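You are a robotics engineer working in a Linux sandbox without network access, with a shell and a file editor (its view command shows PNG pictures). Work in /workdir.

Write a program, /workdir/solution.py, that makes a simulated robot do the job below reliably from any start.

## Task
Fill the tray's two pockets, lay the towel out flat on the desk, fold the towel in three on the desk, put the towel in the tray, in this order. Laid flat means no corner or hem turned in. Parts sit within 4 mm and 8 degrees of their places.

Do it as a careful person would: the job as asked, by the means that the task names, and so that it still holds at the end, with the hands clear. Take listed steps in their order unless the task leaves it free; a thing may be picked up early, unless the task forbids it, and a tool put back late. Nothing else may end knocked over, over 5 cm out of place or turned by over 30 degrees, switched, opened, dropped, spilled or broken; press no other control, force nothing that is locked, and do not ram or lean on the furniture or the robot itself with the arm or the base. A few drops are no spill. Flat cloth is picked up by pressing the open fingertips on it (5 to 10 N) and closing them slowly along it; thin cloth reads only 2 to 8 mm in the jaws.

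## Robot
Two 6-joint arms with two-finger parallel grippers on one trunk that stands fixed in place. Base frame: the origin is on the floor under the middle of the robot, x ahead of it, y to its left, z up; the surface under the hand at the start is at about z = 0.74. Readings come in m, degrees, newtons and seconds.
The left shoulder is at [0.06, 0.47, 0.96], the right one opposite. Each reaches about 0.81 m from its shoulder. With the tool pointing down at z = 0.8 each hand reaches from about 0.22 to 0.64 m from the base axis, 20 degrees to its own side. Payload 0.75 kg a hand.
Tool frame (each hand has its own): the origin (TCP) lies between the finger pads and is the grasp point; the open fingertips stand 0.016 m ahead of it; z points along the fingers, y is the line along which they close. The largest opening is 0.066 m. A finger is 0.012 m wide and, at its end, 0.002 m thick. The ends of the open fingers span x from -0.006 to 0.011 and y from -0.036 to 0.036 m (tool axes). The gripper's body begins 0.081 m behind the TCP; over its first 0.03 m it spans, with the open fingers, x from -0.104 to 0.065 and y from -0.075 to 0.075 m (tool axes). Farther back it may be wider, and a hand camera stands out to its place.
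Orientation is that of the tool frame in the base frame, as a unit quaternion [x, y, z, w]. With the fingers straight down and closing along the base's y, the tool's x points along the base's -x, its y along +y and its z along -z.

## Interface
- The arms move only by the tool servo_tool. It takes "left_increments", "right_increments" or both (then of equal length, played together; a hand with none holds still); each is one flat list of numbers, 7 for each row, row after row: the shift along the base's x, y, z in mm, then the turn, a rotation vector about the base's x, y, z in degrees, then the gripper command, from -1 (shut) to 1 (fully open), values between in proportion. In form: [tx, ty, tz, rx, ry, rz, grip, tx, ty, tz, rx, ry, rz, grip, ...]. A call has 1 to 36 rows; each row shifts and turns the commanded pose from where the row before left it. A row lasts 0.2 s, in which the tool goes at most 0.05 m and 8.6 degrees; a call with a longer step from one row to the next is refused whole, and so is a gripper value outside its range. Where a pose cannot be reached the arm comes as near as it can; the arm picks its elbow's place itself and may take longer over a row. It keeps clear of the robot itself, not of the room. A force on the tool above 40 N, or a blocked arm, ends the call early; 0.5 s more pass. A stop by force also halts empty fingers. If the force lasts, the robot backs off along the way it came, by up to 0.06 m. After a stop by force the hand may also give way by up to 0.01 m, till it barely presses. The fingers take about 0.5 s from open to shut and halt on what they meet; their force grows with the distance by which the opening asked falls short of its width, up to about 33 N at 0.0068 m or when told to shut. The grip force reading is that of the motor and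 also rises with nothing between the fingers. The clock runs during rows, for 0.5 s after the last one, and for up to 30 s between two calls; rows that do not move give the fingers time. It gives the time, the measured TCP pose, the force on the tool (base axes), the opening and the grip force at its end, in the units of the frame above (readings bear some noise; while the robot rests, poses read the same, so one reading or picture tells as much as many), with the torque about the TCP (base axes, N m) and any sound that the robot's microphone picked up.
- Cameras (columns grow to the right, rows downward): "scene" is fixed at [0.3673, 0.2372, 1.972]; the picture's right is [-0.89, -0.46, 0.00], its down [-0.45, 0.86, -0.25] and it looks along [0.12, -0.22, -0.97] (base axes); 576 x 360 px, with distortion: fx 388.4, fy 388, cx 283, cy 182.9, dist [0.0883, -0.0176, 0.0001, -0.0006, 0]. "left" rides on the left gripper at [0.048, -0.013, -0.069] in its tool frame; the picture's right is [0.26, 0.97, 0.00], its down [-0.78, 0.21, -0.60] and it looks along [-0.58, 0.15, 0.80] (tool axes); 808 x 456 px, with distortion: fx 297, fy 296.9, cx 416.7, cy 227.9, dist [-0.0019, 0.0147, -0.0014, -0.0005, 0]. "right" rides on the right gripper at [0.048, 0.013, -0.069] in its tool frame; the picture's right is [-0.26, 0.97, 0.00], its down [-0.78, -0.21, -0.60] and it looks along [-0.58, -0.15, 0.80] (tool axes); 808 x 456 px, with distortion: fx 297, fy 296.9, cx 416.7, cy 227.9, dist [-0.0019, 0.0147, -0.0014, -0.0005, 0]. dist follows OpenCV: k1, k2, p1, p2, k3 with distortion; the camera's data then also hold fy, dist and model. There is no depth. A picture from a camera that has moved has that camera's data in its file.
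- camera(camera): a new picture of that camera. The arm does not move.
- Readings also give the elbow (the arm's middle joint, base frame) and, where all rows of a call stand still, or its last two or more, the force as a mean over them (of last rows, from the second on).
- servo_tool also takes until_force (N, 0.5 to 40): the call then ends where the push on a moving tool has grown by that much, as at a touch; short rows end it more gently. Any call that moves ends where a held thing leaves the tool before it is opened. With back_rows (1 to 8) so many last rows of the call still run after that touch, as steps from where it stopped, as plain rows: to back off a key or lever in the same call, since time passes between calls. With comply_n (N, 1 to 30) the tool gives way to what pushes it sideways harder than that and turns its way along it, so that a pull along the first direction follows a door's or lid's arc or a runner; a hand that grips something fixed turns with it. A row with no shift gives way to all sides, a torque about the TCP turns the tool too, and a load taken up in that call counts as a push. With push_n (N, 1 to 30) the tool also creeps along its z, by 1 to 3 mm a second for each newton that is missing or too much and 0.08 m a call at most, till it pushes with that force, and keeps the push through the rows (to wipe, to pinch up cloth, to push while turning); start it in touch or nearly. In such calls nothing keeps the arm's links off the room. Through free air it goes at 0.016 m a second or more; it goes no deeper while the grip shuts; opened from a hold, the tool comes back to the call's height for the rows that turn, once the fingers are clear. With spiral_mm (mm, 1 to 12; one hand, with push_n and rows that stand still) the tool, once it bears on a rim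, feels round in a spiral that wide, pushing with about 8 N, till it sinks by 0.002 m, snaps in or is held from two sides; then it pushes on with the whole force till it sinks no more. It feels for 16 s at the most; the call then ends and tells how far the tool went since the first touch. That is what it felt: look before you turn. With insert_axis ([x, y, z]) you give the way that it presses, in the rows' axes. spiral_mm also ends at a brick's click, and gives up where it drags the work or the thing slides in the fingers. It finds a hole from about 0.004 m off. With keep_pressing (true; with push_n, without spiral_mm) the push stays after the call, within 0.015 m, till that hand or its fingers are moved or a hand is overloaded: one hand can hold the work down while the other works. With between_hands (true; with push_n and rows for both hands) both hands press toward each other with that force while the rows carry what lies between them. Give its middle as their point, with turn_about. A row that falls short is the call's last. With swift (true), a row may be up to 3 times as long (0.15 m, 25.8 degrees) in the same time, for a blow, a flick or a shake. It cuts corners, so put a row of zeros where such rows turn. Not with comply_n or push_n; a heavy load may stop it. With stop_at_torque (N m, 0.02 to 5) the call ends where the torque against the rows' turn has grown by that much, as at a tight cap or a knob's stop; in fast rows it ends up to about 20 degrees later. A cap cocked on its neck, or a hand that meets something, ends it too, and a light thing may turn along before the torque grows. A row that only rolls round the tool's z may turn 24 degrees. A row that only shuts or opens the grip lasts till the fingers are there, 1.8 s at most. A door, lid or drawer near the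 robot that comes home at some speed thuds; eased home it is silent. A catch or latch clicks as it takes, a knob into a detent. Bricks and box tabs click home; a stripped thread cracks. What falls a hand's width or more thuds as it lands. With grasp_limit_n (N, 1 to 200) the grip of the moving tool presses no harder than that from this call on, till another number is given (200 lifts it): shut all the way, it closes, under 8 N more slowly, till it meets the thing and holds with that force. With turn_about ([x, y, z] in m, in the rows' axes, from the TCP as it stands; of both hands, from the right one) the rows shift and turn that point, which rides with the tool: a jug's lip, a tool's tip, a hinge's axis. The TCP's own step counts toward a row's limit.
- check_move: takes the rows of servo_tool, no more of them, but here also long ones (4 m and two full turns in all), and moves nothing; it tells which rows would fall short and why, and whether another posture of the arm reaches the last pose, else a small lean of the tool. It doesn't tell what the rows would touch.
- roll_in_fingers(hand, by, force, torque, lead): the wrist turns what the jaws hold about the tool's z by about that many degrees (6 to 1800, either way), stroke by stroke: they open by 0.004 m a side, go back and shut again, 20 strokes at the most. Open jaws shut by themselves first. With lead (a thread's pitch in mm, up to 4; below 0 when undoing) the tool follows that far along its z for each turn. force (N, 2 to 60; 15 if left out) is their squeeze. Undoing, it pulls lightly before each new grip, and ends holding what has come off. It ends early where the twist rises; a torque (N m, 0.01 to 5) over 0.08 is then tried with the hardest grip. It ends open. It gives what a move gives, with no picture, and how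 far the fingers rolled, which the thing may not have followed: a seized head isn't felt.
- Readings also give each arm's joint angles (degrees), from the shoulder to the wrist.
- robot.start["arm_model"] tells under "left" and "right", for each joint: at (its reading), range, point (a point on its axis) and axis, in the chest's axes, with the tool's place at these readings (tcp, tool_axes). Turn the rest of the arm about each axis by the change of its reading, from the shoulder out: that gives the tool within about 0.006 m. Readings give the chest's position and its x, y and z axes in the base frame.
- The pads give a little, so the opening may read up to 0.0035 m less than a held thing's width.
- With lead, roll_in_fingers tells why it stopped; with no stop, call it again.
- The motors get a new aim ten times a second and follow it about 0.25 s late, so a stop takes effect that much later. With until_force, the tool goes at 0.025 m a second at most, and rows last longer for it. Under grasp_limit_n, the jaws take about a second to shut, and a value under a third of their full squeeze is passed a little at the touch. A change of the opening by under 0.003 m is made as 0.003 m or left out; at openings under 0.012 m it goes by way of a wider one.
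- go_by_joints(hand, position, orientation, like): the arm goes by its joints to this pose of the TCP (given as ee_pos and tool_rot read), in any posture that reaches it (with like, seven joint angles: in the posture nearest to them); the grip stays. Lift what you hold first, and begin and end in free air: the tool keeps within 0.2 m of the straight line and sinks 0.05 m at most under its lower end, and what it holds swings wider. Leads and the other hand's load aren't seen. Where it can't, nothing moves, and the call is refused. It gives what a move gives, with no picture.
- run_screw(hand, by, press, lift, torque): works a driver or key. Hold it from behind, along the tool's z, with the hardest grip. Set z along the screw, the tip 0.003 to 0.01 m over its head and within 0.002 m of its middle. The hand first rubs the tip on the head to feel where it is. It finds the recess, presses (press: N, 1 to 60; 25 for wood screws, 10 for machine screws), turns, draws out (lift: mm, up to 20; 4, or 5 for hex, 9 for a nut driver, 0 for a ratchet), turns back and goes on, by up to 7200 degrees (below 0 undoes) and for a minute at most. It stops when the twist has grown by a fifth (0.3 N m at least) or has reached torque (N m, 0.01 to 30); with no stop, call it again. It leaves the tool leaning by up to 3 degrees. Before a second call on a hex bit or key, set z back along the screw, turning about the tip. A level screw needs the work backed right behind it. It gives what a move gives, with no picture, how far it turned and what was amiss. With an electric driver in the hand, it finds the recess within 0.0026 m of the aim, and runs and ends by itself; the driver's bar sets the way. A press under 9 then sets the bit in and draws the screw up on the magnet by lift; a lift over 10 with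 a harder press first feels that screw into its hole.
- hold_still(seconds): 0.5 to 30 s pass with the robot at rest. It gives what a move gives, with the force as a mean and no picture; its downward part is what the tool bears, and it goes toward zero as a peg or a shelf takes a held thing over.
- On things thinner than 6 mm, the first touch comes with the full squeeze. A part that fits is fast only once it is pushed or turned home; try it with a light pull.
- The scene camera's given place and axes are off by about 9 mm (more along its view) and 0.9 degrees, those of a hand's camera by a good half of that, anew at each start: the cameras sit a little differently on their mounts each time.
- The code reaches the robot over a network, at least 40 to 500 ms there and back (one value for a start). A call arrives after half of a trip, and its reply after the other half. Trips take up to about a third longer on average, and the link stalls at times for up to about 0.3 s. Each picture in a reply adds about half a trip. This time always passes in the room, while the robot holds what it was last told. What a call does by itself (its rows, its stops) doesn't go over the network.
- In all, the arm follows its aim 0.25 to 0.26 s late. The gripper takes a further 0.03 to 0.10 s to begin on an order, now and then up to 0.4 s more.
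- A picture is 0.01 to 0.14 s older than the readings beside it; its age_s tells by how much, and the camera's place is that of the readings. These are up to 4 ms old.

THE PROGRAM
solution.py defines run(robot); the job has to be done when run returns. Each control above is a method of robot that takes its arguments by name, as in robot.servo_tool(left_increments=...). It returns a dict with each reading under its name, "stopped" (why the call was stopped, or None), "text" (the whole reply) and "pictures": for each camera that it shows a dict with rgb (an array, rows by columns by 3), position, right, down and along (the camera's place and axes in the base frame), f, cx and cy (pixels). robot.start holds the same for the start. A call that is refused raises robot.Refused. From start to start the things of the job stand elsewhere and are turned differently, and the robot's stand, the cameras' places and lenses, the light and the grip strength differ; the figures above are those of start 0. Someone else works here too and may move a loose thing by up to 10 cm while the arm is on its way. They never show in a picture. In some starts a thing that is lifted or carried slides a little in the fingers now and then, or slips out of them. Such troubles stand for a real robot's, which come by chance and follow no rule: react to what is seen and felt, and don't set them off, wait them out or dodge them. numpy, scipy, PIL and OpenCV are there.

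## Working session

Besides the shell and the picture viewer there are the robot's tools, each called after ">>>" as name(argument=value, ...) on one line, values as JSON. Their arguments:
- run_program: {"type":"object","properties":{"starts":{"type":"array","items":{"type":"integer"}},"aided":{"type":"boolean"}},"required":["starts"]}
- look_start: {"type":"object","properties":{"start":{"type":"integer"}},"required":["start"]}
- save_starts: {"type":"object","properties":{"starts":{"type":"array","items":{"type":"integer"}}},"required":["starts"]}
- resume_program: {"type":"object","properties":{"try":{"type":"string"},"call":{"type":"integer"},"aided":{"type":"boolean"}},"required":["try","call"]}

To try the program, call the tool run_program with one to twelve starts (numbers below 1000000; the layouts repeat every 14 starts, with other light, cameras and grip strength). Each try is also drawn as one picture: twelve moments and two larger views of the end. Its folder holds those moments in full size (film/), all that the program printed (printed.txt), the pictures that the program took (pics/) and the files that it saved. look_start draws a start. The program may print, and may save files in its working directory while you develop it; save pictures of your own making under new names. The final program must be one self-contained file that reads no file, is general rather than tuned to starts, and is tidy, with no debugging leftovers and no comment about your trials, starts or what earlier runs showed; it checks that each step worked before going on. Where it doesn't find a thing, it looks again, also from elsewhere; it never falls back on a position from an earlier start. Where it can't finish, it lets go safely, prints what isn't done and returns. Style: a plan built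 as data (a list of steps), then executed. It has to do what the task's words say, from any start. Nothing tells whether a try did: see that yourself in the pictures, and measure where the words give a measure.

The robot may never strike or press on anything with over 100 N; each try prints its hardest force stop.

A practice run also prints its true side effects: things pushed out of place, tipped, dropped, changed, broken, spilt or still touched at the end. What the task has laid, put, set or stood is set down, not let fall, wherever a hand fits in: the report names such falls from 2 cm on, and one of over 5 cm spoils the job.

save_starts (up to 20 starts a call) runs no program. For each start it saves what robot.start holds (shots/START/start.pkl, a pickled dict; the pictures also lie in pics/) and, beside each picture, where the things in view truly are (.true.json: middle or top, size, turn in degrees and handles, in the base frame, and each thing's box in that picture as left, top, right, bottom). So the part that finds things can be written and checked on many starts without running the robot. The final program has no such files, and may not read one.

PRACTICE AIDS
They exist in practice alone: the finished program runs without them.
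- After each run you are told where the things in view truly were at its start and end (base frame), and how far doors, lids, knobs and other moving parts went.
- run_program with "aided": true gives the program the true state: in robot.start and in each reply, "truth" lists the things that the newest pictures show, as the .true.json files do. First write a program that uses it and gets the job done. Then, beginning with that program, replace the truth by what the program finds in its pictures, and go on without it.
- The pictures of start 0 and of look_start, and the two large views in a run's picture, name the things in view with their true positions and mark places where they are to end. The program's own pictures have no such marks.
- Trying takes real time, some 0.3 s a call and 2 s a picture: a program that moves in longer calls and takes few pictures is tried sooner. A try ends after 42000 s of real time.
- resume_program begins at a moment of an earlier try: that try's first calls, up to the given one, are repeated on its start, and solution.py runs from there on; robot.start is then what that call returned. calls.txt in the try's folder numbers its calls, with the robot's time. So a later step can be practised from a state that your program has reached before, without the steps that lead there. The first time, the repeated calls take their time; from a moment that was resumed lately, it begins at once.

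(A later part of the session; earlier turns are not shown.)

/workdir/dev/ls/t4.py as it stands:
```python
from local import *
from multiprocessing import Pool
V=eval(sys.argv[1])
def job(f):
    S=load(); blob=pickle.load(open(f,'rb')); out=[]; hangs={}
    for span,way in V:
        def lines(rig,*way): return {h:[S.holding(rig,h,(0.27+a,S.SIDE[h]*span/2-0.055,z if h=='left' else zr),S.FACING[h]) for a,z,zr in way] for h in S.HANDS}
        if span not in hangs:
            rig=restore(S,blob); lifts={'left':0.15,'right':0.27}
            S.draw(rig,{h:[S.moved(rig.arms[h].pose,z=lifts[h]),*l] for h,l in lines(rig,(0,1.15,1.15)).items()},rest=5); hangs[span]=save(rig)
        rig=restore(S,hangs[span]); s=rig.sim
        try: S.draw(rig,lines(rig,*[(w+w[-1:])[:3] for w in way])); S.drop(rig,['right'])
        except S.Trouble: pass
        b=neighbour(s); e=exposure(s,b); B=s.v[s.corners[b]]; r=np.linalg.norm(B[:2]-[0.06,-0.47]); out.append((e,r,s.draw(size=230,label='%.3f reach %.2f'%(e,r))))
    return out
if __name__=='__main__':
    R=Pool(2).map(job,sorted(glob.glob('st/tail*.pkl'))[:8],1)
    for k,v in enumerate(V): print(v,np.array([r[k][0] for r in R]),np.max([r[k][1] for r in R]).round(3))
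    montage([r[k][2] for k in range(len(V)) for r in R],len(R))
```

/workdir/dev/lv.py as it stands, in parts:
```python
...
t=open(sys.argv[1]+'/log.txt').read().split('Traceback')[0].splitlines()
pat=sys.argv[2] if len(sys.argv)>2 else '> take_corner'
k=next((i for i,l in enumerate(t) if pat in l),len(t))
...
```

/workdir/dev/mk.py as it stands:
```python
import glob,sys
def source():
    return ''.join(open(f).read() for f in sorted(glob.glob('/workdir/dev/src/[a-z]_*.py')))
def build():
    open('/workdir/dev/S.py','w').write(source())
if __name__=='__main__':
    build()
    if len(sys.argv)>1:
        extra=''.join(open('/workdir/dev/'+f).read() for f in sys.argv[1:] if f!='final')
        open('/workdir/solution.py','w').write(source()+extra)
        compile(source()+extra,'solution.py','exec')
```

```bash
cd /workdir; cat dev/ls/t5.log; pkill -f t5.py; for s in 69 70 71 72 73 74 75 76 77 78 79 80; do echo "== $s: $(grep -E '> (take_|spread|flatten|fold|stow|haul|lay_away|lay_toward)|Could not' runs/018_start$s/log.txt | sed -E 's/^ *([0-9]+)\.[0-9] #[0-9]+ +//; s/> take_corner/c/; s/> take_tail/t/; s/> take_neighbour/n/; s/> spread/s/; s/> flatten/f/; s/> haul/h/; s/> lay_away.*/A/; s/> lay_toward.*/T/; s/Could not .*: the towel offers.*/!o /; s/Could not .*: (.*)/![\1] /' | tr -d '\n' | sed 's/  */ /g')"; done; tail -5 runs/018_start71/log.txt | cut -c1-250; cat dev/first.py
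```

```text
3 BAD t 518 open 0.87 ctnsAf! ctnsAfAA! chtnsAf! ctnsAfAA real 389
2 BAD t 525 open 0.45 ctn! chtn! chtn! chtn! chtn real 547
4 BAD t 510 open 0.72 ctn! chtnsAf! chtn! chhtnsAfA real 374
6 OK  t 97 open 1.01 ctnsAf real 63
5 BAD t 521 open 0.31 ctn! chtn! cht! ct! ct! cht! ct! ct!  real 471
7 BAD t 501 open 0.50 ctnsAf! chtn! chtnsAf! chtn! ctn! c real 328
9 OK  t 186 open 1.01 ctnsAfTTT real 91
8 BAD t 512 open 0.90 ctnsAf! ctn! chtnsAfTTTATTTA!  real 269
10 BAD t 516 open 0.57 ctnsAf! ctnsAfAATAATTA! chtn real 293
11 BAD t 517 open 0.68 ctnsAfAATATTTA! chtn! chtn!  real 351
13 OK  t 450 open 1.01 ctn! chtn! chtn! chtnsAfT real 253
12 BAD t 517 open 0.26 ctn! ctnsAf! chtn! cht! ctn! cht real 358
14 OK  t 133 open 1.01 ctnsAfT real 67
15 OK  t 460 open 1.01 ctn! chtn! chtn! chtnsAfT real 315
16 BAD t 510 open 0.95 ctnsAf! ctn! chtnsAfTTTATTTA!  real 299
18 OK  t 430 open 1.01 ctnsAf! chtnsAfA! chtnsAfAT real 305
17 BAD t 511 open 0.39 ct! chtn! cht! ctn! ctnsAf! chht real 368
19 OK  t 493 open 1.01 ctn! chtn! cht! ctnsAfTTTAT real 324
20 BAD t 544 open 0.31 ctn! cht! chtn! chtn! chtn! ch real 423
21 BAD t 524 open 0.47 ct! ctn! chtn! chtn! chtn! cht real 372
22 BAD t 515 open 0.45 ctn! chtn! cht! ctn! chtn! ch real 381
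23 BAD t 231 open 0.34 ct! ct! chtnsAf! ch! ! ch! ! ch! ! ch! ! ch! ! ch! !  real 154
24 OK  t 216 open 1.01 ctn! chtnsAf real 137
25 BAD t 503 open 0.90 ctn! chtnsAf! chtnsAfTTTATT real 326
ok 0.3333333333333333 mean t 434.92083333332295
== 69: c t n !o c h t n s Af !o c h t !o c h t !o c t n 
== 70: c h t !o c t !o c h t !o c t !o c t 
== 71: ![the edges of desk and tray do not fit the hands' pictures.] ![the edges of desk and tray do not fit the hands' pictures.] ![the edges of desk and tray do not fit the hands' pictures.] 
== 72: c t n s Af T> fold_near_third > fold_far_third > stow ![the towel does not lie neatly within the tray.] ![the folds are askew.] c h h h t !o c h 
== 73: c t n s Af A> fold_near_third > fold_far_third > stow ![the towel does not lie neatly within the tray.] ![the folds are askew.] c h t n s Af T> fold_near_third > fold_far_third > stow ![the towel does not lie neatly within the tray.] ![the folds are askew.] c h 
== 74: c t !o c t !o c h t n s Af ![the towel does not lie flat.] c t n s Af !o c h t n !o c h 
== 75: c t n s Af T> fold_near_third > fold_far_third > stow ![the towel does not lie neatly within the tray.] ![the folds are askew.] c h t n s Af !o c h t n s Af 
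== 76: c t n s Af T> fold_near_third > fold_far_third > stow ![the towel does not lie neatly within the tray.] ![the folds are askew.] c h t n !o c h h 
== 77: c h t !o c t n !o c h t n s Af T> fold_near_third > fold_far_third > stow 
== 78: ![the held thing left the tool; the commanded pose is now the measured one.] c t n s Af AAAA> fold_near_third > fold_far_third > stow ![the towel does not lie neatly within the tray.] ![the folds are askew.] c h t !o c h 
== 79: c t n !o c h t n s Af T> fold_near_third > fold_far_third > stow ![the towel does not lie neatly within the tray.] ![the folds are askew.] c h t !o c t !o 
== 80: c t !o c t !o c h h t n s Af !o c t n !o c h t 
  50.2 #36 > free_hands 
  52.6 #38 > survey 
  76.5 #55 Could not find desk and tray: the edges of desk and tray do not fit the hands' pictures.
  76.5 #55 > free_hands 
  78.9 #57 Not done: find desk and tray; bring the jar to the right hand; set the jar into its pocket; bring the soap to the right hand; set the soap into its pocket; take a corner of the towel; take the opposite corner; take a neighbouring corner; s
# first.py run starts...: first attempt: corner, tail (last), neighbour (first), flatten(first)
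import sys,glob,cv2,numpy as np,os,itertools
run=sys.argv[1]; rows=[]
def load(f,s):
    im=cv2.imread(f)[20:330,130:500]; im=im[::-1,::-1].copy(); im=cv2.resize(im,None,fx=0.85,fy=0.85,interpolation=cv2.INTER_AREA)
    cv2.putText(im,s+' '+os.path.basename(f)[1:-4].replace('take_',''),(3,14),0,0.5,(0,255,255),1); return im
for s in sys.argv[2:]:
    fs=sorted(glob.glob(f'/workdir/runs/{run}_start{s}/o*.png'))
    gs=[(k,list(g)) for k,g in itertools.groupby(fs,lambda f:os.path.basename(f)[5:-4])]
    rows.append(np.hstack([load(gs[0][1][-1],s),load(gs[1][1][-1],s),load(gs[2][1][0],s)]))
if len(rows)%2: rows.append(rows[0]*0)
cv2.imwrite('/workdir/dev/v.png',np.vstack([np.hstack(rows[i:i+2]) for i in range(0,len(rows),2)]))
```

```bash
cd /workdir; for s in 72 73 75 76 78 79; do echo == $s; awk '/> stow/{f=1} /> take_corner/{f=0} f' runs/018_start$s/log.txt | grep -E "pressed|shut|held at|hanging|lies_in|outline" | sed -E "s/held at \{'left': \([^)]*\), /held /" | cut -c1-220; done
```

```text
== 72
 381.2 #193  outline ['left', 'right', 'scene', 'right'] area 0.36 c [0.339 0.003] L [145. 135.] W [274. 271.] stray 13 guess 2 flat False corners (266,130 a87 b14) (275,-141 a88 b3) (411,137 a91 b3) (409,-137 a87 b4)
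 387.8 #197  pressed right [ 0.343 -0.121  0.757  0.     0.     6.   ] deeper 7.6 miss [1.6 0.4 3.6] F [-3.0, -3.9, 11.4]
 391.0 #198  shut True right w 10.1 span 0.350
 393.8 #200  held 'right': ([0.334, -0.142, 1.094], 0.0101)} TOWEL open 0.1 top 1.113 [[0.372, -0.168, 1.102], [0.358, -0.099, 0.845], [0.266, -0.059, 0.866], [0.272, -0.182, 1.1]]
 393.8 #201  < hanging_offsets  = [-0.015 -0.021]  [0.0s]
 400.1 #203  held 'right': ([0.345, -0.315, 1.093], 0.0094)} TOWEL open 0.07 top 1.115 [[0.357, -0.276, 1.108], [0.327, -0.287, 0.841], [0.287, -0.377, 0.855], [0.375, -0.384, 1.093]]
 404.9 #205  held 'right': ([0.549, -0.32, 0.781], 0.0094)} TOWEL open 0.28 top 0.815 [[0.561, -0.29, 0.806], [0.354, -0.279, 0.754], [0.352, -0.405, 0.761], [0.583, -0.382, 0.794]]
 414.0 #208   outline ['right'] area 0.52 c [ 0.527 -0.284] L [307. 276.] W [345. 146.] stray 100 guess 209 flat False corners (358,-255 a89 b4) (357,-401 a86 b5) (593,-57 a53 b4) (633,-400 a88 b5)
 414.0 #208  < lies_in_tray  = False rim [-0.093 -0.073] [0.227 0.277] TRUE [[-0.091, -0.07], [0.183, -0.065], [0.188, 0.077], [-0.088, 0.076]] [0.4s]
 418.3 #212  outline ['right'] area 0.48 c [ 0.523 -0.296] L [313. 278.] W [323. 145.] stray 96 guess 187 flat False corners (358,-255 a90 b4) (355,-400 a85 b5) (616,-78 a51 b3) (632,-400 a108 b1)
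== 73
 316.0 #178  outline ['left', 'right', 'scene', 'right'] area 0.35 c [ 0.342 -0.   ] L [130. 135.] W [278. 283.] stray 9 guess 2 flat False corners (277,140 a93 b5) (281,-143 a89 b3) (407,141 a88 b4) (415,-137 a89 b3)
 321.9 #182  pressed right [ 0.35  -0.122  0.756  1.383 -0.145  5.998] deeper 8.8 miss [-0.8 -0.4  4.2] F [-2.7, -3.9, 14.1]
 324.9 #183  shut True right w 11.2 span 0.353
 327.7 #185  held 'right': ([0.338, -0.141, 1.096], 0.0112)} TOWEL open 0.07 top 1.114 [[0.268, -0.148, 1.109], [0.279, -0.081, 0.852], [0.382, -0.08, 0.854], [0.369, -0.157, 1.097]]
 327.7 #186  < hanging_offsets  = [-0.007  0.003]  [0.0s]
 334.2 #188  held 'right': ([0.348, -0.352, 1.094], 0.0099)} TOWEL open 0.07 top 1.117 [[0.36, -0.405, 1.095], [0.314, -0.397, 0.848], [0.303, -0.283, 0.851], [0.365, -0.304, 1.106]]
 338.6 #190  held 'right': ([0.553, -0.34, 0.78], 0.0092)} TOWEL open 0.28 top 0.811 [[0.555, -0.393, 0.778], [0.355, -0.398, 0.754], [0.359, -0.26, 0.755], [0.566, -0.299, 0.803]]
 347.2 #193   outline ['right'] area 0.51 c [ 0.531 -0.3  ] L [129. 242.] W [280. 404.] stray 78 guess 207 flat False corners (598,-76 a52 b3) (364,-405 a86 b16) (677,-177 a126 b1) (602,-448 a97 b6)
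 347.2 #193  < lies_in_tray  = False rim [-0.096 -0.1  ] [0.228 0.272] TRUE [[0.175, -0.067], [0.19, 0.065], [-0.083, 0.081], [-0.088, -0.063]] [0.4s]
 350.9 #197  outline ['right'] area 0.43 c [ 0.522 -0.319] L [322. 253.] W [285. 142.] stray 76 guess 174 flat False corners (368,-265 a89 b6) (366,-407 a86 b15) (675,-167 a119 b6) (616,-446 a84 b4)
 573.0 #306  outline ['left', 'right', 'scene', 'right'] area 0.35 c [0.336 0.003] L [144. 138.] W [275. 271.] stray 13 guess 2 flat False corners (264,130 a88 b12) (269,-140 a91 b1) (408,140 a85 b6) (407,-135 a88 b4)
 580.0 #311  pressed right [ 0.341 -0.12   0.757 -0.     0.     6.   ] deeper 7.8 miss [-1.9 -0.9  3.2] F [-4.6, -5.1, 10.4]
 583.0 #312  shut True right w 9.9 span 0.351
 585.7 #314  held 'right': ([0.336, -0.139, 1.095], 0.0099)} TOWEL open 0.07 top 1.121 [[0.263, -0.149, 1.111], [0.276, -0.127, 0.848], [0.367, -0.133, 0.847], [0.361, -0.161, 1.099]]
 585.7 #315  < hanging_offsets  = [-0.01  -0.005]  [0.0s]
 591.8 #317  held 'right': ([0.348, -0.347, 1.095], 0.0092)} TOWEL open 0.07 top 1.118 [[0.374, -0.386, 1.098], [0.303, -0.373, 0.849], [0.313, -0.293, 0.848], [0.362, -0.297, 1.107]]
 596.2 #319  held 'right': ([0.555, -0.339, 0.781], 0.0088)} TOWEL open 0.29 top 0.811 [[0.583, -0.37, 0.795], [0.34, -0.395, 0.767], [0.351, -0.271, 0.754], [0.571, -0.296, 0.8]]
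 604.8 #322   outline ['right'] area 0.53 c [ 0.522 -0.293] L [140. 247.] W [283. 424.] stray 66 guess 225 flat False corners (580,-55 a52 b3) (345,-407 a90 b1) (666,-164 a125 b1) (590,-437 a137 b6)
 604.8 #322  < lies_in_tray  = False rim [-0.107 -0.09 ] [0.217 0.293] TRUE [[-0.105, -0.06], [0.172, -0.064], [0.174, 0.076], [-0.093, 0.077]] [0.4s]
 608.6 #326  outline ['right'] area 0.45 c [ 0.514 -0.314] L [315. 266.] W [343. 139.] stray 92 guess 189 flat False corners (358,-269 a93 b5) (345,-407 a90 b2) (621,-95 a47 b8) (609,-438 a98 b2)
== 75
 323.9 #176  outline ['left', 'right', 'scene', 'right'] area 0.35 c [ 0.337 -0.003] L [135. 138.] W [278. 272.] stray 7 guess 4 flat False corners (270,134 a92 b4) (267,-138 a89 b4) (405,134 a88 b5) (405,-144 a89 b2)
 331.4 #181  pressed right [ 0.342 -0.125  0.754 -0.     0.     6.   ] deeper 10.0 miss [-0.5 -1.7  4.5] F [-0.9, -0.8, 12.7]
 334.5 #182  shut True right w 7.5 span 0.355
 337.2 #184  held 'right': ([0.333, -0.141, 1.095], 0.0072)} TOWEL open 0.09 top 1.125 [[0.384, -0.172, 1.087], [0.31, -0.141, 0.838], [0.204, -0.126, 0.878], [0.291, -0.166, 1.125]]
 337.2 #185  < hanging_offsets  = [-0.005 -0.058]  [0.0s]
 342.5 #187  held 'right': ([0.343, -0.276, 1.093], 0.007)} TOWEL open 0.09 top 1.122 [[0.368, -0.232, 1.084], [0.351, -0.293, 0.834], [0.303, -0.387, 0.865], [0.365, -0.327, 1.122]]
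 347.0 #189  held 'right': ([0.546, -0.329, 0.78], 0.007)} TOWEL open 0.3 top 0.818 [[0.577, -0.29, 0.791], [0.345, -0.299, 0.758], [0.323, -0.404, 0.763], [0.561, -0.374, 0.818]]
 355.7 #192   outline ['right'] area 0.52 c [ 0.51  -0.293] L [379. 303.] W [127. 253.] stray 87 guess 215 flat False corners (330,-335 a144 b8) (561,-439 a163 b2) (582,-52 a51 b3) (659,-152 a124 b1)
 355.7 #192  < lies_in_tray  = False rim [-0.112 -0.107] [0.218 0.28 ] TRUE [[-0.107, -0.075], [0.166, -0.078], [0.171, 0.067], [-0.102, 0.057]] [0.4s]
 359.8 #196  outline ['right'] area 0.44 c [ 0.494 -0.324] L [336. 254.] W [343. 143.] stray 84 guess 172 flat False corners (341,-271 a108 b2) (341,-414 a94 b5) (633,-103 a3 b637) (593,-444 a89 b6)
== 76
 322.9 #171  outline ['left', 'right', 'scene', 'right'] area 0.36 c [0.338 0.   ] L [140. 144.] W [277. 265.] stray 11 guess 2 flat False corners (266,130 a87 b12) (267,-135 a89 b5) (406,140 a89 b3) (410,-137 a89 b4)
 329.1 #175  pressed right [ 0.344 -0.12   0.757  1.118 -0.117  5.999] deeper 7.6 miss [-2.6  0.7  3. ] F [-3.9, -4.4, 12.8]
 332.2 #176  shut True right w 9.4 span 0.349
 334.9 #178  held 'right': ([0.335, -0.142, 1.094], 0.0093)} TOWEL open 0.07 top 1.118 [[0.377, -0.163, 1.107], [0.362, -0.134, 0.841], [0.251, -0.091, 0.859], [0.269, -0.171, 1.107]]
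 334.9 #179  < hanging_offsets  = [-0.007 -0.016]  [0.0s]
 340.8 #181  held 'right': ([0.348, -0.327, 1.094], 0.0091)} TOWEL open 0.08 top 1.121 [[0.362, -0.277, 1.112], [0.327, -0.283, 0.842], [0.303, -0.406, 0.858], [0.377, -0.383, 1.098]]
 345.3 #183  held 'right': ([0.554, -0.334, 0.783], 0.0091)} TOWEL open 0.33 top 0.814 [[0.567, -0.293, 0.808], [0.343, -0.276, 0.757], [0.332, -0.408, 0.75], [0.587, -0.388, 0.792]]
 354.2 #186   outline ['right'] area 0.59 c [ 0.528 -0.284] L [169. 275.] W [249. 443.] stray 80 guess 231 flat False corners (572,-36 a51 b3) (357,-423 a80 b8) (675,-170 a126 b1) (632,-415 a101 b2)
 354.2 #186  < lies_in_tray  = False rim [-0.096 -0.097] [0.228 0.304] TRUE [[-0.095, -0.076], [0.179, -0.071], [0.182, 0.078], [-0.094, 0.075]] [0.4s]
 358.2 #190  outline ['right'] area 0.51 c [ 0.524 -0.3  ] L [319. 272.] W [342. 158.] stray 100 guess 199 flat False corners (355,-264 a89 b4) (360,-422 a85 b5) (608,-70 a53 b1) (632,-411 a124 b0)
== 78
 488.6 #235  outline ['left', 'right', 'scene', 'right'] area 0.36 c [ 0.338 -0.004] L [128. 139.] W [277. 286.] stray 12 guess 2 flat False corners (279,138 a92 b10) (271,-148 a85 b3) (407,134 a85 b9) (410,-143 a90 b2)
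 496.2 #239  pressed right [ 0.343 -0.128  0.758  0.462 -0.048  6.   ] deeper 6.9 miss [ 1.7 -1.3  2.4] F [-4.4, -3.9, 12.3]
 499.5 #240  shut True right w 9.4 span 0.357
 502.9 #242  held 'right': ([0.337, -0.142, 1.09], 0.008)} TOWEL open 0.08 top 1.11 [[0.377, -0.175, 1.097], [0.358, -0.129, 0.835], [0.273, -0.143, 0.843], [0.273, -0.177, 1.087]]
 502.9 #243  < hanging_offsets  = [-0.005 -0.012]  [0.0s]
 509.8 #245  held 'right': ([0.292, -0.318, 1.099], 0.0072)} TOWEL open 0.08 top 1.122 [[0.313, -0.287, 1.11], [0.249, -0.292, 0.849], [0.262, -0.38, 0.852], [0.325, -0.38, 1.089]]
 514.9 #247  held 'right': ([0.499, -0.326, 0.78], 0.0074)} TOWEL open 0.32 top 0.804 [[0.524, -0.304, 0.796], [0.29, -0.262, 0.76], [0.292, -0.395, 0.752], [0.534, -0.383, 0.781]]
 524.5 #250   outline ['right'] area 0.63 c [ 0.465 -0.246] L [199. 228.] W [294. 442.] stray 68 guess 260 flat False corners (491,13 a52 b2) (296,-384 a92 b7) (611,-145 a125 b1) (521,-425 a116 b2)
 524.5 #250  < lies_in_tray  = False rim [-0.107 -0.097] [0.216 0.341] TRUE [[0.162, -0.069], [0.171, 0.075], [-0.105, 0.089], [-0.103, -0.06]] [0.4s]
 529.5 #254  outline ['right'] area 0.58 c [ 0.464 -0.255] L [157. 239.] W [308. 436.] stray 74 guess 245 flat False corners (506,-2 a52 b3) (297,-385 a91 b7) (601,-126 a128 b1) (532,-426 a106 b4)
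== 79
 463.2 #229  outline ['left', 'right', 'scene', 'right'] area 0.35 c [0.34  0.003] L [141. 135.] W [278. 270.] stray 11 guess 3 flat False corners (270,132 a86 b14) (273,-138 a88 b4) (410,141 a88 b3) (408,-138 a91 b1)
 469.9 #233  pressed right [ 0.344 -0.119  0.756 -0.004  0.     6.   ] deeper 8.5 miss [ 0.  -1.3  4.2] F [-4.3, -4.3, 10.6]
 473.2 #234  shut True right w 10.5 span 0.350
 476.6 #236  held 'right': ([0.336, -0.141, 1.09], 0.0086)} TOWEL open 0.08 top 1.113 [[0.371, -0.116, 0.838], [0.377, -0.173, 1.097], [0.278, -0.171, 1.088], [0.302, -0.096, 0.845]]
 476.6 #237  < hanging_offsets  = [-0.005 -0.005]  [0.0s]
 483.0 #239  held 'right': ([0.34, -0.332, 1.097], 0.007)} TOWEL open 0.08 top 1.123 [[0.319, -0.296, 0.846], [0.378, -0.304, 1.099], [0.38, -0.38, 1.086], [0.295, -0.363, 0.852]]
 487.7 #241  held 'right': ([0.544, -0.328, 0.781], 0.007)} TOWEL open 0.29 top 0.809 [[0.357, -0.274, 0.754], [0.582, -0.311, 0.796], [0.584, -0.375, 0.778], [0.346, -0.4, 0.776]]
 496.5 #244   outline ['right'] area 0.40 c [ 0.499 -0.33 ] L [323. 247.] W [317. 143.] stray 80 guess 147 flat False corners (355,-258 a90 b5) (339,-399 a90 b1) (657,-142 a0 b24994) (581,-450 a69 b21)
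 496.5 #244  < lies_in_tray  = False rim [-0.102 -0.118] [0.225 0.201] TRUE [[0.178, -0.071], [0.186, 0.056], [-0.087, 0.075], [-0.098, -0.066]] [0.4s]
 500.9 #248  outline ['right'] area 0.36 c [ 0.485 -0.34 ] L [276. 255.] W [173. 143.] stray 32 guess 39 flat False corners (355,-258 a90 b5) (339,-399 a90 b0) (630,-281 a78 b10) (589,-449 a73 b7)
```

```bash
cd /workdir; cat dev/pc.py; ls runs/018_start72/pics | tail -80 | tr '\n' ' '
```

```text
# pc.py run cols scale calls... : pictures by call number (log.txt numbering); run may change inline as @run
import sys,pickle,glob,os,cv2,numpy as np
args=sys.argv[1:]; run=args[0]; cols=int(args[1]); sc=float(args[2]); ims=[]
def files(run):
    d='/workdir/runs/'+run; L=pickle.load(open(d+'/log.pkl','rb'))
    fs=sorted(glob.glob(d+'/pics/*.png'),key=lambda f:int(os.path.basename(f).split('_')[0]))
    return dict(zip([k+1 for k,c in enumerate(L['calls']) if c[0]=='camera'],fs[3:]))
F=files(run)
for a in args[3:]:
    if a[0]=='@': run=a[1:]; F=files(run); continue
    for k in ([int(a)] if '-' not in a else [k for k in F if int(a.split('-')[0])<=k<=int(a.split('-')[1])]):
        im=cv2.resize(cv2.imread(F[k]),(int(808*sc),int(456*sc))); cv2.putText(im,'%s #%d %s'%(run[-7:],k,F[k].split('_')[-1][:-4]),(3,14),0,0.5,(0,255,255),1); ims.append(im)
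while len(ims)%cols: ims.append(ims[0]*0)
cv2.imwrite('/workdir/dev/v.png',np.vstack([np.hstack(ims[i:i+cols]) for i in range(0,len(ims),cols)]))
234_scene.json 234_scene.png 235_left.json 235_left.png 237_scene.json 237_scene.png 239_scene.json 239_scene.png 242_right.json 242_right.png 246_right.json 246_right.png 251_left.json 251_left.png 252_right.json 252_right.png 253_scene.json 253_scene.png 269_left.json 269_left.png 270_right.json 270_right.png 271_scene.json 271_scene.png 273_left.json 273_left.png 275_left.json 275_left.png 276_right.json 276_right.png 277_scene.json 277_scene.png 279_left.json 279_left.png 281_left.json 281_left.png 282_right.json 282_right.png 283_scene.json 283_scene.png 285_left.json 285_left.png 287_left.json 287_left.png 288_right.json 288_right.png 289_scene.json 289_scene.png 291_left.json 291_left.png 293_left.json 293_left.png 294_right.json 294_right.png 295_scene.json 295_scene.png 312_left.json 312_left.png 313_right.json 313_right.png 314_scene.json 314_scene.png 330_left.json 330_left.png 331_right.json 331_right.png 332_scene.json 332_scene.png 334_left.json 334_left.png 344_right.json 344_right.png 345_scene.json 345_scene.png 352_left.json 352_left.png 353_right.json 353_right.png 354_scene.json 354_scene.png 
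```

```bash
cd /workdir; python3 dev/pc.py 018_start72 3 0.68 208 @018_start73 193 322 @018_start75 192 @018_start76 186 @018_start78 250 @018_start79 244 248 @018_start72 212
```

```text
(no output)
```

View /workdir/dev/v.png

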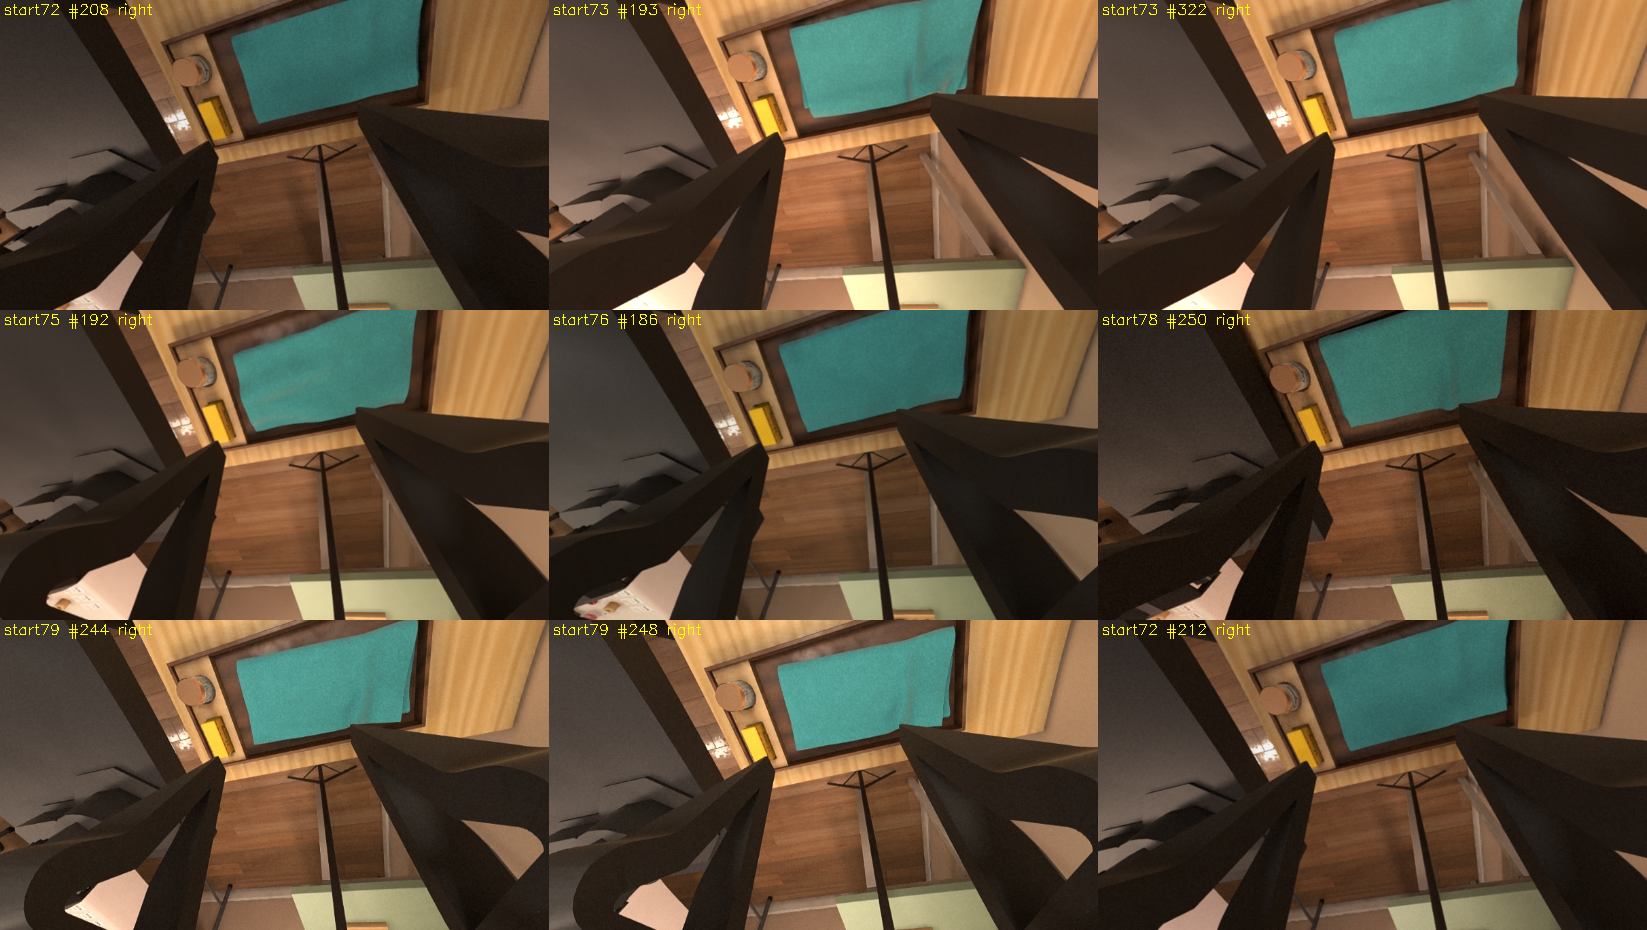

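```bash
cd /workdir; cat dev/om2.py; python3 dev/first.py 018 69 70 72 73 74 75 76 77 78 79 80
```

```text
# om2.py cols files...: montage of top-down pictures
import sys,glob,cv2,numpy as np,os
cols=int(sys.argv[1]); ims=[]; os.system('rm -f /workdir/dev/v.png'); sys.argv=sys.argv[:2]+[f for f in sys.argv[2:] if os.path.exists(f)]
for f in sys.argv[2:]:
    im=cv2.imread(f)[:350,110:520]; im=im[::-1,::-1].copy()
    cv2.putText(im,f.split('start')[-1][:-4].replace('/o',' '),(3,14),0,0.5,(0,255,255),1); ims.append(im)
while len(ims)%cols: ims.append(ims[0]*0)
cv2.imwrite('/workdir/dev/v.png',np.vstack([np.hstack(ims[i:i+cols]) for i in range(0,len(ims),cols)]))
```

View /workdir/dev/v.png

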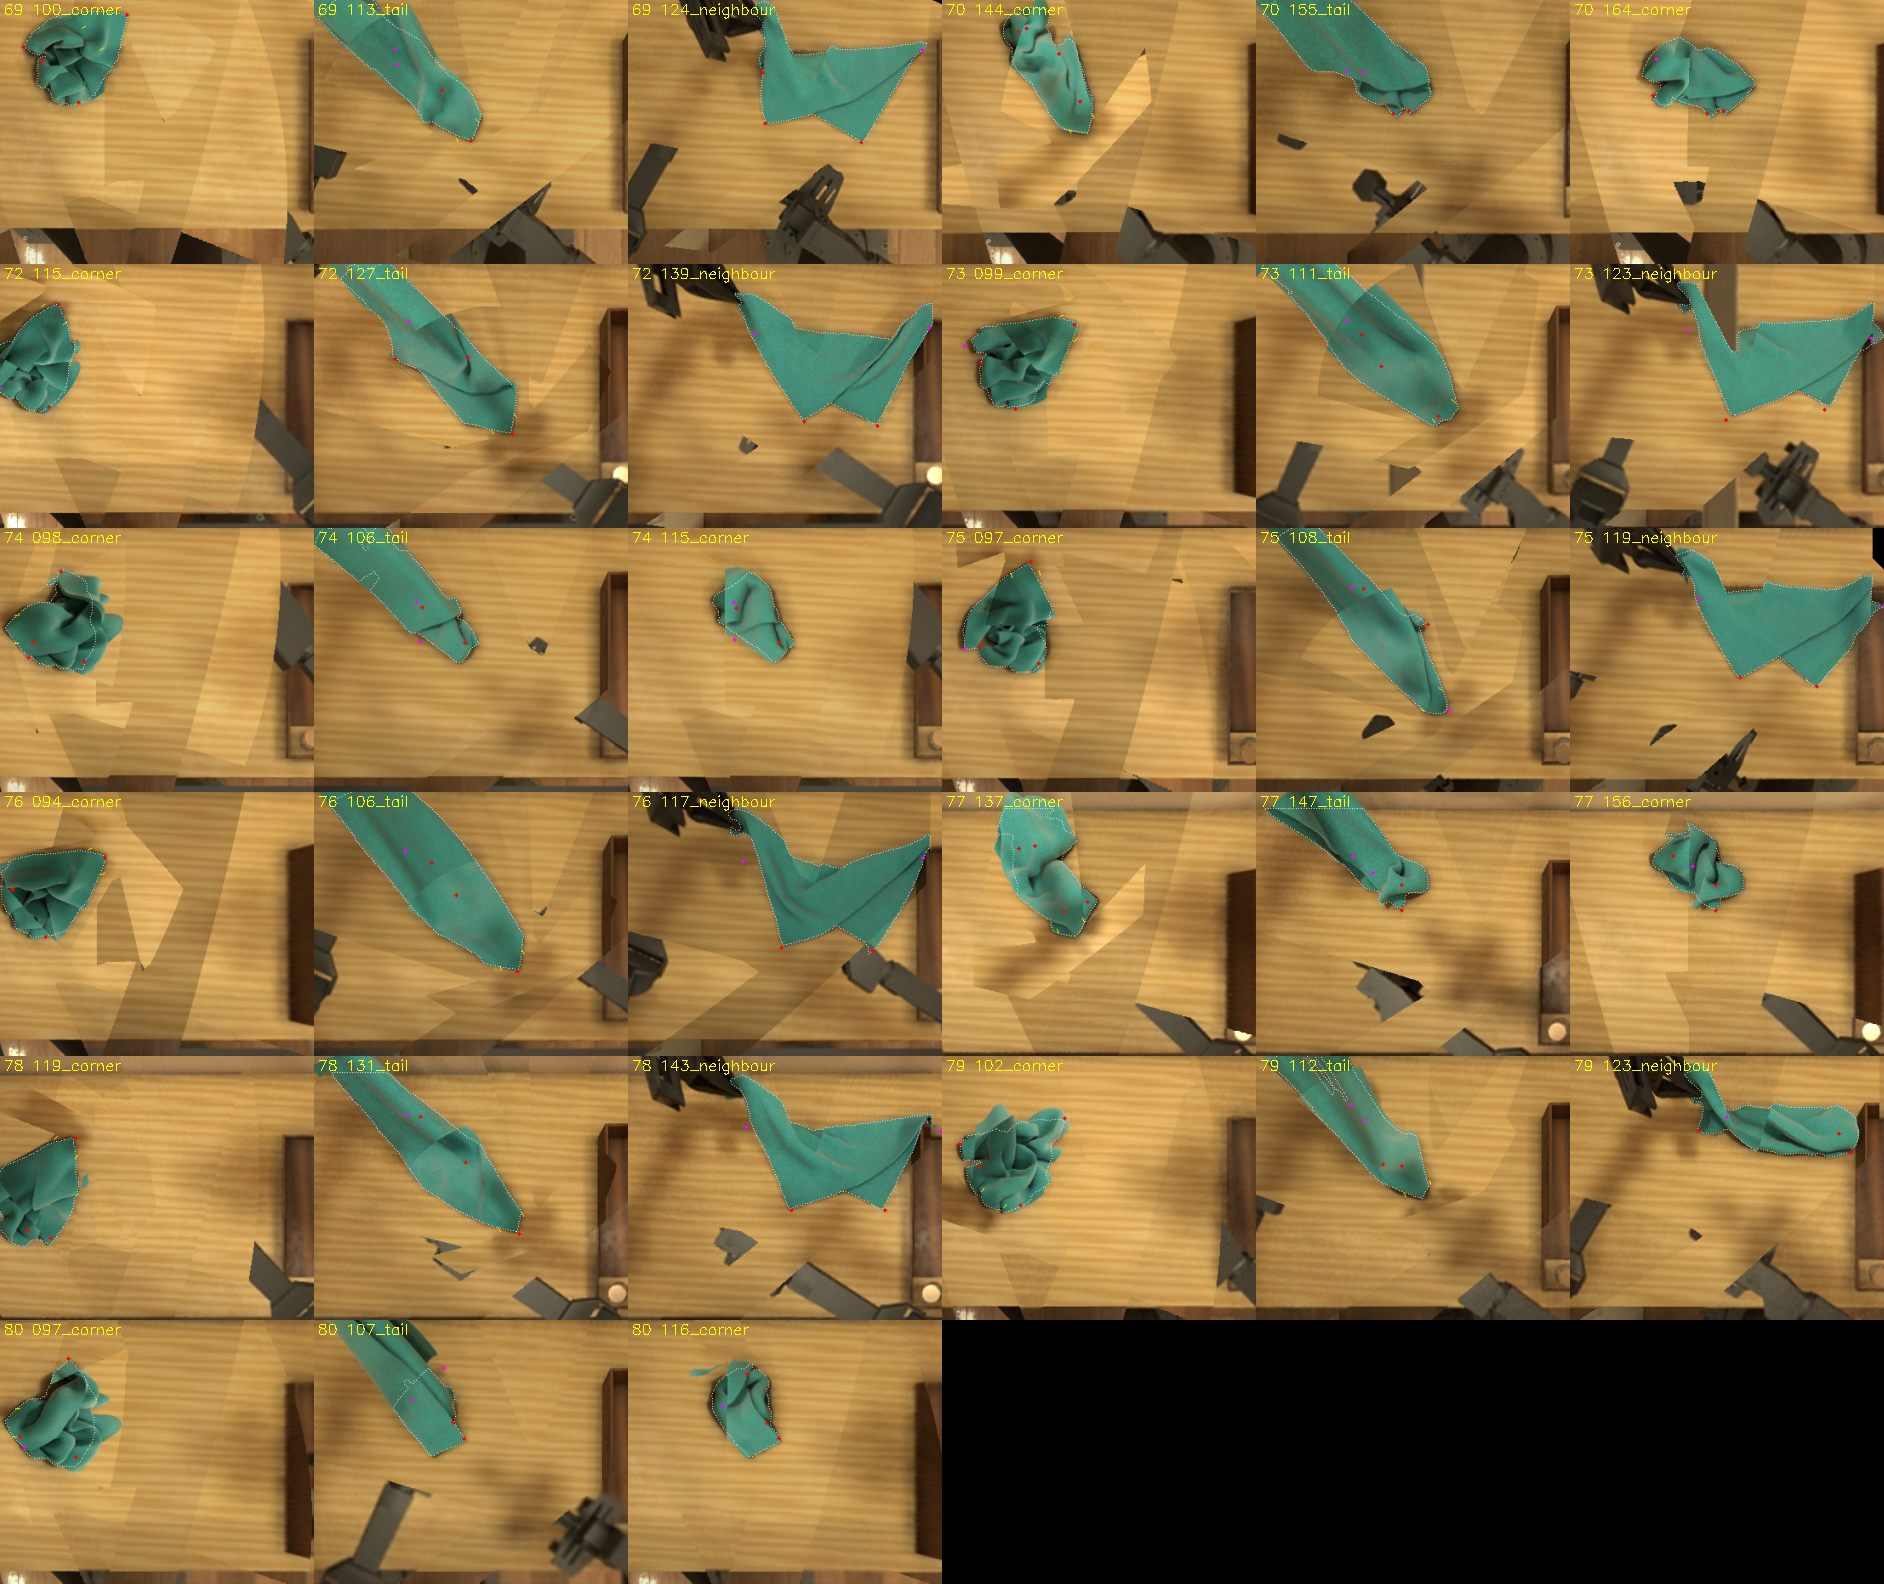

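```bash
cd /workdir; for s in 70 74 77 79 80; do echo == $s; awk '/> take_corner/{f=1} /> take_tail/{exit} f' runs/018_start$s/log.txt | cut -c1-230 | head -14; done; cat dev/rp.py
```

```text
== 70
 178.7 #91 > take_corner 
 184.0 #95  outline ['left', 'right', 'scene'] area 0.28 c [0.631 0.27 ] L [161. 115.] W [219. 159.] stray 41 guess 4 flat False corners (523,306 a112 b13) (622,183 a173 b126) (665,382 a64 b26) (738,175 a85 b3)
 184.0 #95      TOWEL open 0.29 top 0.815 [[0.619, 0.344, 0.743], [0.543, 0.234, 0.743], [0.751, 0.171, 0.743], [0.646, 0.396, 0.76]]
 195.0 #97  outline ['left', 'right', 'scene', 'left'] area 0.28 c [0.626 0.268] L [162.  97.] W [221. 177.] stray 45 guess 2 flat False corners (523,306 a111 b13) (640,173 a168 b47) (667,381 a68 b22) (736,171 a33 b49)
 195.0 #97      TOWEL open 0.29 top 0.815 [[0.619, 0.344, 0.743], [0.543, 0.234, 0.743], [0.751, 0.171, 0.743], [0.646, 0.396, 0.76]]
 204.0 #101  outline ['left', 'right', 'scene'] area 0.28 c [0.632 0.27 ] L [146.  92.] W [231. 178.] stray 45 guess 3 flat False corners (522,305 a109 b14) (645,176 a164 b6) (643,388 a84 b11) (737,176 a87 b4)
 204.0 #101      TOWEL open 0.29 top 0.815 [[0.619, 0.344, 0.743], [0.543, 0.234, 0.743], [0.751, 0.171, 0.743], [0.646, 0.396, 0.76]]
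 214.5 #103  outline ['left', 'right', 'scene', 'left'] area 0.27 c [0.627 0.268] L [165. 186.] W [219. 102.] stray 23 guess 2 flat False corners (522,305 a108 b14) (554,208 a131 b4) (671,379 a57 b38) (736,170 a34 b47)
 214.5 #103      TOWEL open 0.29 top 0.815 [[0.619, 0.344, 0.743], [0.543, 0.234, 0.743], [0.751, 0.171, 0.743], [0.646, 0.396, 0.76]]
 223.5 #107  outline ['left', 'right', 'scene'] area 0.28 c [0.632 0.27 ] L [148. 112.] W [233. 160.] stray 41 guess 3 flat False corners (522,305 a110 b13) (625,182 a175 b276) (644,389 a84 b10) (737,176 a88 b2)
 223.5 #107      TOWEL open 0.29 top 0.815 [[0.619, 0.344, 0.743], [0.543, 0.234, 0.743], [0.751, 0.171, 0.743], [0.646, 0.396, 0.76]]
 234.0 #109  outline ['left', 'right', 'scene', 'left'] area 0.28 c [0.627 0.268] L [167. 100.] W [218. 175.] stray 43 guess 2 flat False corners (522,305 a109 b13) (637,173 a172 b104) (671,379 a73 b17) (737,171 a33 b50)
 234.0 #109      TOWEL open 0.29 top 0.815 [[0.619, 0.344, 0.743], [0.543, 0.234, 0.743], [0.751, 0.171, 0.743], [0.646, 0.396, 0.76]]
 243.0 #113  outline ['left', 'right', 'scene'] area 0.29 c [0.631 0.27 ] L [147.  90.] W [232. 180.] stray 46 guess 3 flat False corners (522,304 a110 b14) (647,174 a164 b1) (643,389 a80 b14) (737,176 a87 b3)
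== 74
 161.6 #92 > take_corner 
 166.8 #96  outline ['left', 'right', 'scene'] area 0.27 c [0.561 0.306] L [187.  82.] W [180. 186.] stray 38 guess 2 flat False corners (555,424 a91 b8) (458,266 a109 b8) (690,294 a49 b47) (526,220 a156 b13)
 166.8 #96      TOWEL open 0.27 top 0.809 [[0.52, 0.36, 0.743], [0.475, 0.242, 0.743], [0.687, 0.297, 0.743], [0.484, 0.371, 0.745]]
 170.8 #98  outline ['left', 'right', 'scene', 'left'] area 0.28 c [0.559 0.302] L [190.  98.] W [174. 184.] stray 38 guess 2 flat False corners (552,425 a89 b8) (454,269 a111 b3) (690,294 a3 b907) (536,214 a155 b1)
 170.8 #98      TOWEL open 0.27 top 0.809 [[0.52, 0.36, 0.743], [0.475, 0.242, 0.743], [0.687, 0.297, 0.743], [0.484, 0.371, 0.745]]
 174.2 #99  pressed left [  0.551   0.395   0.756 -91.941   0.     -0.   ] deeper 0.0 miss [ 2.3 -1.4  4.3] F [-7.5, 1.8, 13.4]
 178.3 #100  shut True left w 7.8 span 0.545
== 77
 174.4 #91 > take_corner 
 179.8 #95  outline ['left', 'right', 'scene'] area 0.28 c [0.495 0.296] L [189. 103.] W [199. 168.] stray 36 guess 2 flat False corners (385,342 a92 b17) (474,200 a125 b10) (570,379 a98 b10) (575,180 a61 b25)
 179.8 #95      TOWEL open 0.29 top 0.804 [[0.51, 0.372, 0.743], [0.387, 0.317, 0.743], [0.574, 0.177, 0.743], [0.484, 0.396, 0.76]]
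 185.4 #97  outline ['left', 'right', 'scene', 'left'] area 0.29 c [0.489 0.294] L [184. 179.] W [205. 105.] stray 32 guess 2 flat False corners (383,342 a104 b11) (406,239 a141 b1) (562,384 a87 b15) (575,180 a62 b23)
 185.4 #97      TOWEL open 0.29 top 0.804 [[0.51, 0.372, 0.743], [0.387, 0.317, 0.743], [0.574, 0.177, 0.743], [0.484, 0.396, 0.76]]
 189.8 #101  outline ['left', 'right', 'scene'] area 0.28 c [0.494 0.296] L [188. 111.] W [200. 162.] stray 34 guess 2 flat False corners (385,344 a95 b15) (467,205 a142 b2) (570,380 a96 b11) (575,180 a62 b23)
 189.8 #101      TOWEL open 0.29 top 0.804 [[0.51, 0.372, 0.743], [0.387, 0.317, 0.743], [0.574, 0.177, 0.743], [0.484, 0.396, 0.76]]
 195.5 #103  outline ['left', 'right', 'scene', 'left'] area 0.29 c [0.489 0.294] L [186. 178.] W [204. 106.] stray 32 guess 2 flat False corners (383,342 a102 b11) (408,240 a143 b1) (564,384 a86 b16) (575,180 a63 b22)
 195.5 #103      TOWEL open 0.29 top 0.804 [[0.51, 0.372, 0.743], [0.387, 0.317, 0.743], [0.574, 0.177, 0.743], [0.484, 0.396, 0.76]]
 200.0 #107  outline ['left', 'right', 'scene'] area 0.28 c [0.493 0.298] L [169. 105.] W [201. 174.] stray 39 guess 2 flat False corners (400,364 a112 b6) (470,204 a133 b6) (567,382 a95 b12) (572,181 a61 b24)
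 200.0 #107      TOWEL open 0.29 top 0.804 [[0.51, 0.372, 0.743], [0.387, 0.317, 0.743], [0.574, 0.177, 0.743], [0.484, 0.396, 0.76]]
 205.7 #109  outline ['left', 'right', 'scene', 'left'] area 0.29 c [0.487 0.295] L [187. 175.] W [202. 108.] stray 32 guess 2 flat False corners (380,343 a100 b12) (407,238 a141 b1) (563,384 a90 b13) (573,181 a62 b23)
 205.7 #109      TOWEL open 0.29 top 0.804 [[0.51, 0.372, 0.743], [0.387, 0.317, 0.743], [0.574, 0.177, 0.743], [0.484, 0.396, 0.76]]
 210.1 #113  outline ['left', 'right', 'scene'] area 0.28 c [0.494 0.297] L [169. 103.] W [200. 175.] stray 39 guess 2 flat False corners (401,361 a110 b8) (473,203 a129 b9) (569,381 a95 b12) (575,181 a60 b25)
== 79
 166.9 #96 > take_corner 
 172.0 #100  outline ['left', 'right', 'scene'] area 0.30 c [0.539 0.279] L [163. 202.] W [244. 101.] stray 27 guess 2 flat False corners (434,331 a113 b13) (450,232 a145 b3) (584,395 a24 b106) (638,157 a49 b23)
 172.0 #100      TOWEL open 0.3 top 0.81 [[0.528, 0.35, 0.743], [0.438, 0.254, 0.743], [0.641, 0.15, 0.743], [0.583, 0.395, 0.754]]
 176.5 #102  outline ['left', 'right', 'scene', 'left'] area 0.31 c [0.539 0.276] L [163. 155.] W [245. 152.] stray 28 guess 1 flat False corners (435,332 a115 b13) (487,189 a153 b7) (585,395 a24 b106) (639,156 a53 b18)
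 176.5 #102      TOWEL open 0.3 top 0.81 [[0.528, 0.35, 0.743], [0.438, 0.254, 0.743], [0.641, 0.15, 0.743], [0.583, 0.395, 0.754]]
 179.8 #103  pressed left [  0.459   0.314   0.756 -35.892   0.      0.   ] deeper 0.0 miss [ 0.4 -0.1  7. ] F [-6.0, 1.7, 16.5]
 184.2 #104  shut True left w 10.3 span 0.463
== 80
 162.1 #91 > take_corner 
 167.2 #95  outline ['left', 'right', 'scene'] area 0.28 c [0.555 0.307] L [162. 116.] W [206. 171.] stray 42 guess 2 flat False corners (446,303 a125 b1) (594,218 a149 b1) (552,426 a88 b12) (693,277 a54 b30)
 167.2 #95      TOWEL open 0.29 top 0.803 [[0.515, 0.391, 0.743], [0.467, 0.261, 0.743], [0.699, 0.277, 0.744], [0.489, 0.382, 0.757]]
 171.4 #97  outline ['left', 'right', 'scene', 'left'] area 0.29 c [0.554 0.304] L [173. 116.] W [207. 171.] stray 33 guess 2 flat False corners (444,289 a111 b3) (597,212 a160 b1) (550,426 a85 b13) (693,277 a55 b30)
 171.4 #97      TOWEL open 0.29 top 0.803 [[0.515, 0.391, 0.743], [0.467, 0.261, 0.743], [0.699, 0.277, 0.744], [0.489, 0.382, 0.757]]
 177.1 #100  pressed left [  0.546   0.396   0.752 -96.723   0.      0.   ] deeper 4.0 miss [-0.5  0.5  6.2] F [-7.3, 1.3, 9.9]
 181.1 #101  shut True left w 7.3 span 0.546
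# replay helpers: recorded calls + pictures of a run
import pickle,glob,json,cv2,numpy as np,sys,os,copy
sys.path.insert(0,'/workdir/dev')
import mk; mk.build()
from S import *
import S
np.set_printoptions(precision=3,suppress=True,linewidth=200)
class Rec:
    def __init__(s,run):
        s.dir='/workdir/runs/'+run; L=pickle.load(open(s.dir+'/log.pkl','rb')); s.calls=L['calls']; s.views=L['views']
        files=sorted(glob.glob(s.dir+'/pics/*.png'),key=lambda f:int(os.path.basename(f).split('_')[0]))
        s.start=dict(L['start']); s.start['pictures']={}
        for f in files[:3]:
            n=f[:-4].split('_')[-1]; p=json.load(open(f[:-4]+'.json')); p['rgb']=cv2.imread(f)[...,::-1]; s.start['pictures'][n]=p
        s.files=dict(zip([k for k,c in enumerate(s.calls) if c[0]=='camera'],files[3:])); s.k=0
    class Refused(Exception): pass
    def reply(s,k):
        r=dict(s.calls[k][2])
        if k in s.files:
            n=s.calls[k][1]['camera']; assert n in s.files[k]
            r['pictures']={n:dict(r['pictures'][n],rgb=cv2.imread(s.files[k])[...,::-1])}
        return r
    def next(s,name):
        assert s.calls[s.k][0]==name,(s.k,name); s.k+=1; return s.reply(s.k-1)
    def servo_tool(s,**k): return s.next('servo_tool')
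    def camera(s,**k): return s.next('camera')
    def hold_still(s,**k): return s.next('hold_still')
    def model_at(s,v):
        m=Model(s.start); m.state=v['state'].copy(); m.cov=v['cov'].astype(float); m.cov=(m.cov+m.cov.T)/2+1e-11*np.eye(len(m.cov)); m.gain=dict(v['gain']); return m
    def view(s,call,m=None):
        "view whose camera call has number `call` (1-based, as in log.txt)"
        v=next(v for v in s.views if v['call']==call); m=m or s.model_at(v)
        return m,m.view(v["name"],s.reply(call-1)["pictures"][v["name"]],*((v["arms"][v["name"]][1],v["width"]) if v["name"] in HANDS else ()))
    def truth(s,call,name): return next((t for t in s.calls[call-1][2].get('truth') or [] if name in t['name']),None)
```

```bash
cd /workdir; python3 dev/pc.py 018_start74 2 1.0 94 98 @018_start79 98 102 @018_start77 97 @018_start70 97
```

```text
(no output)
```

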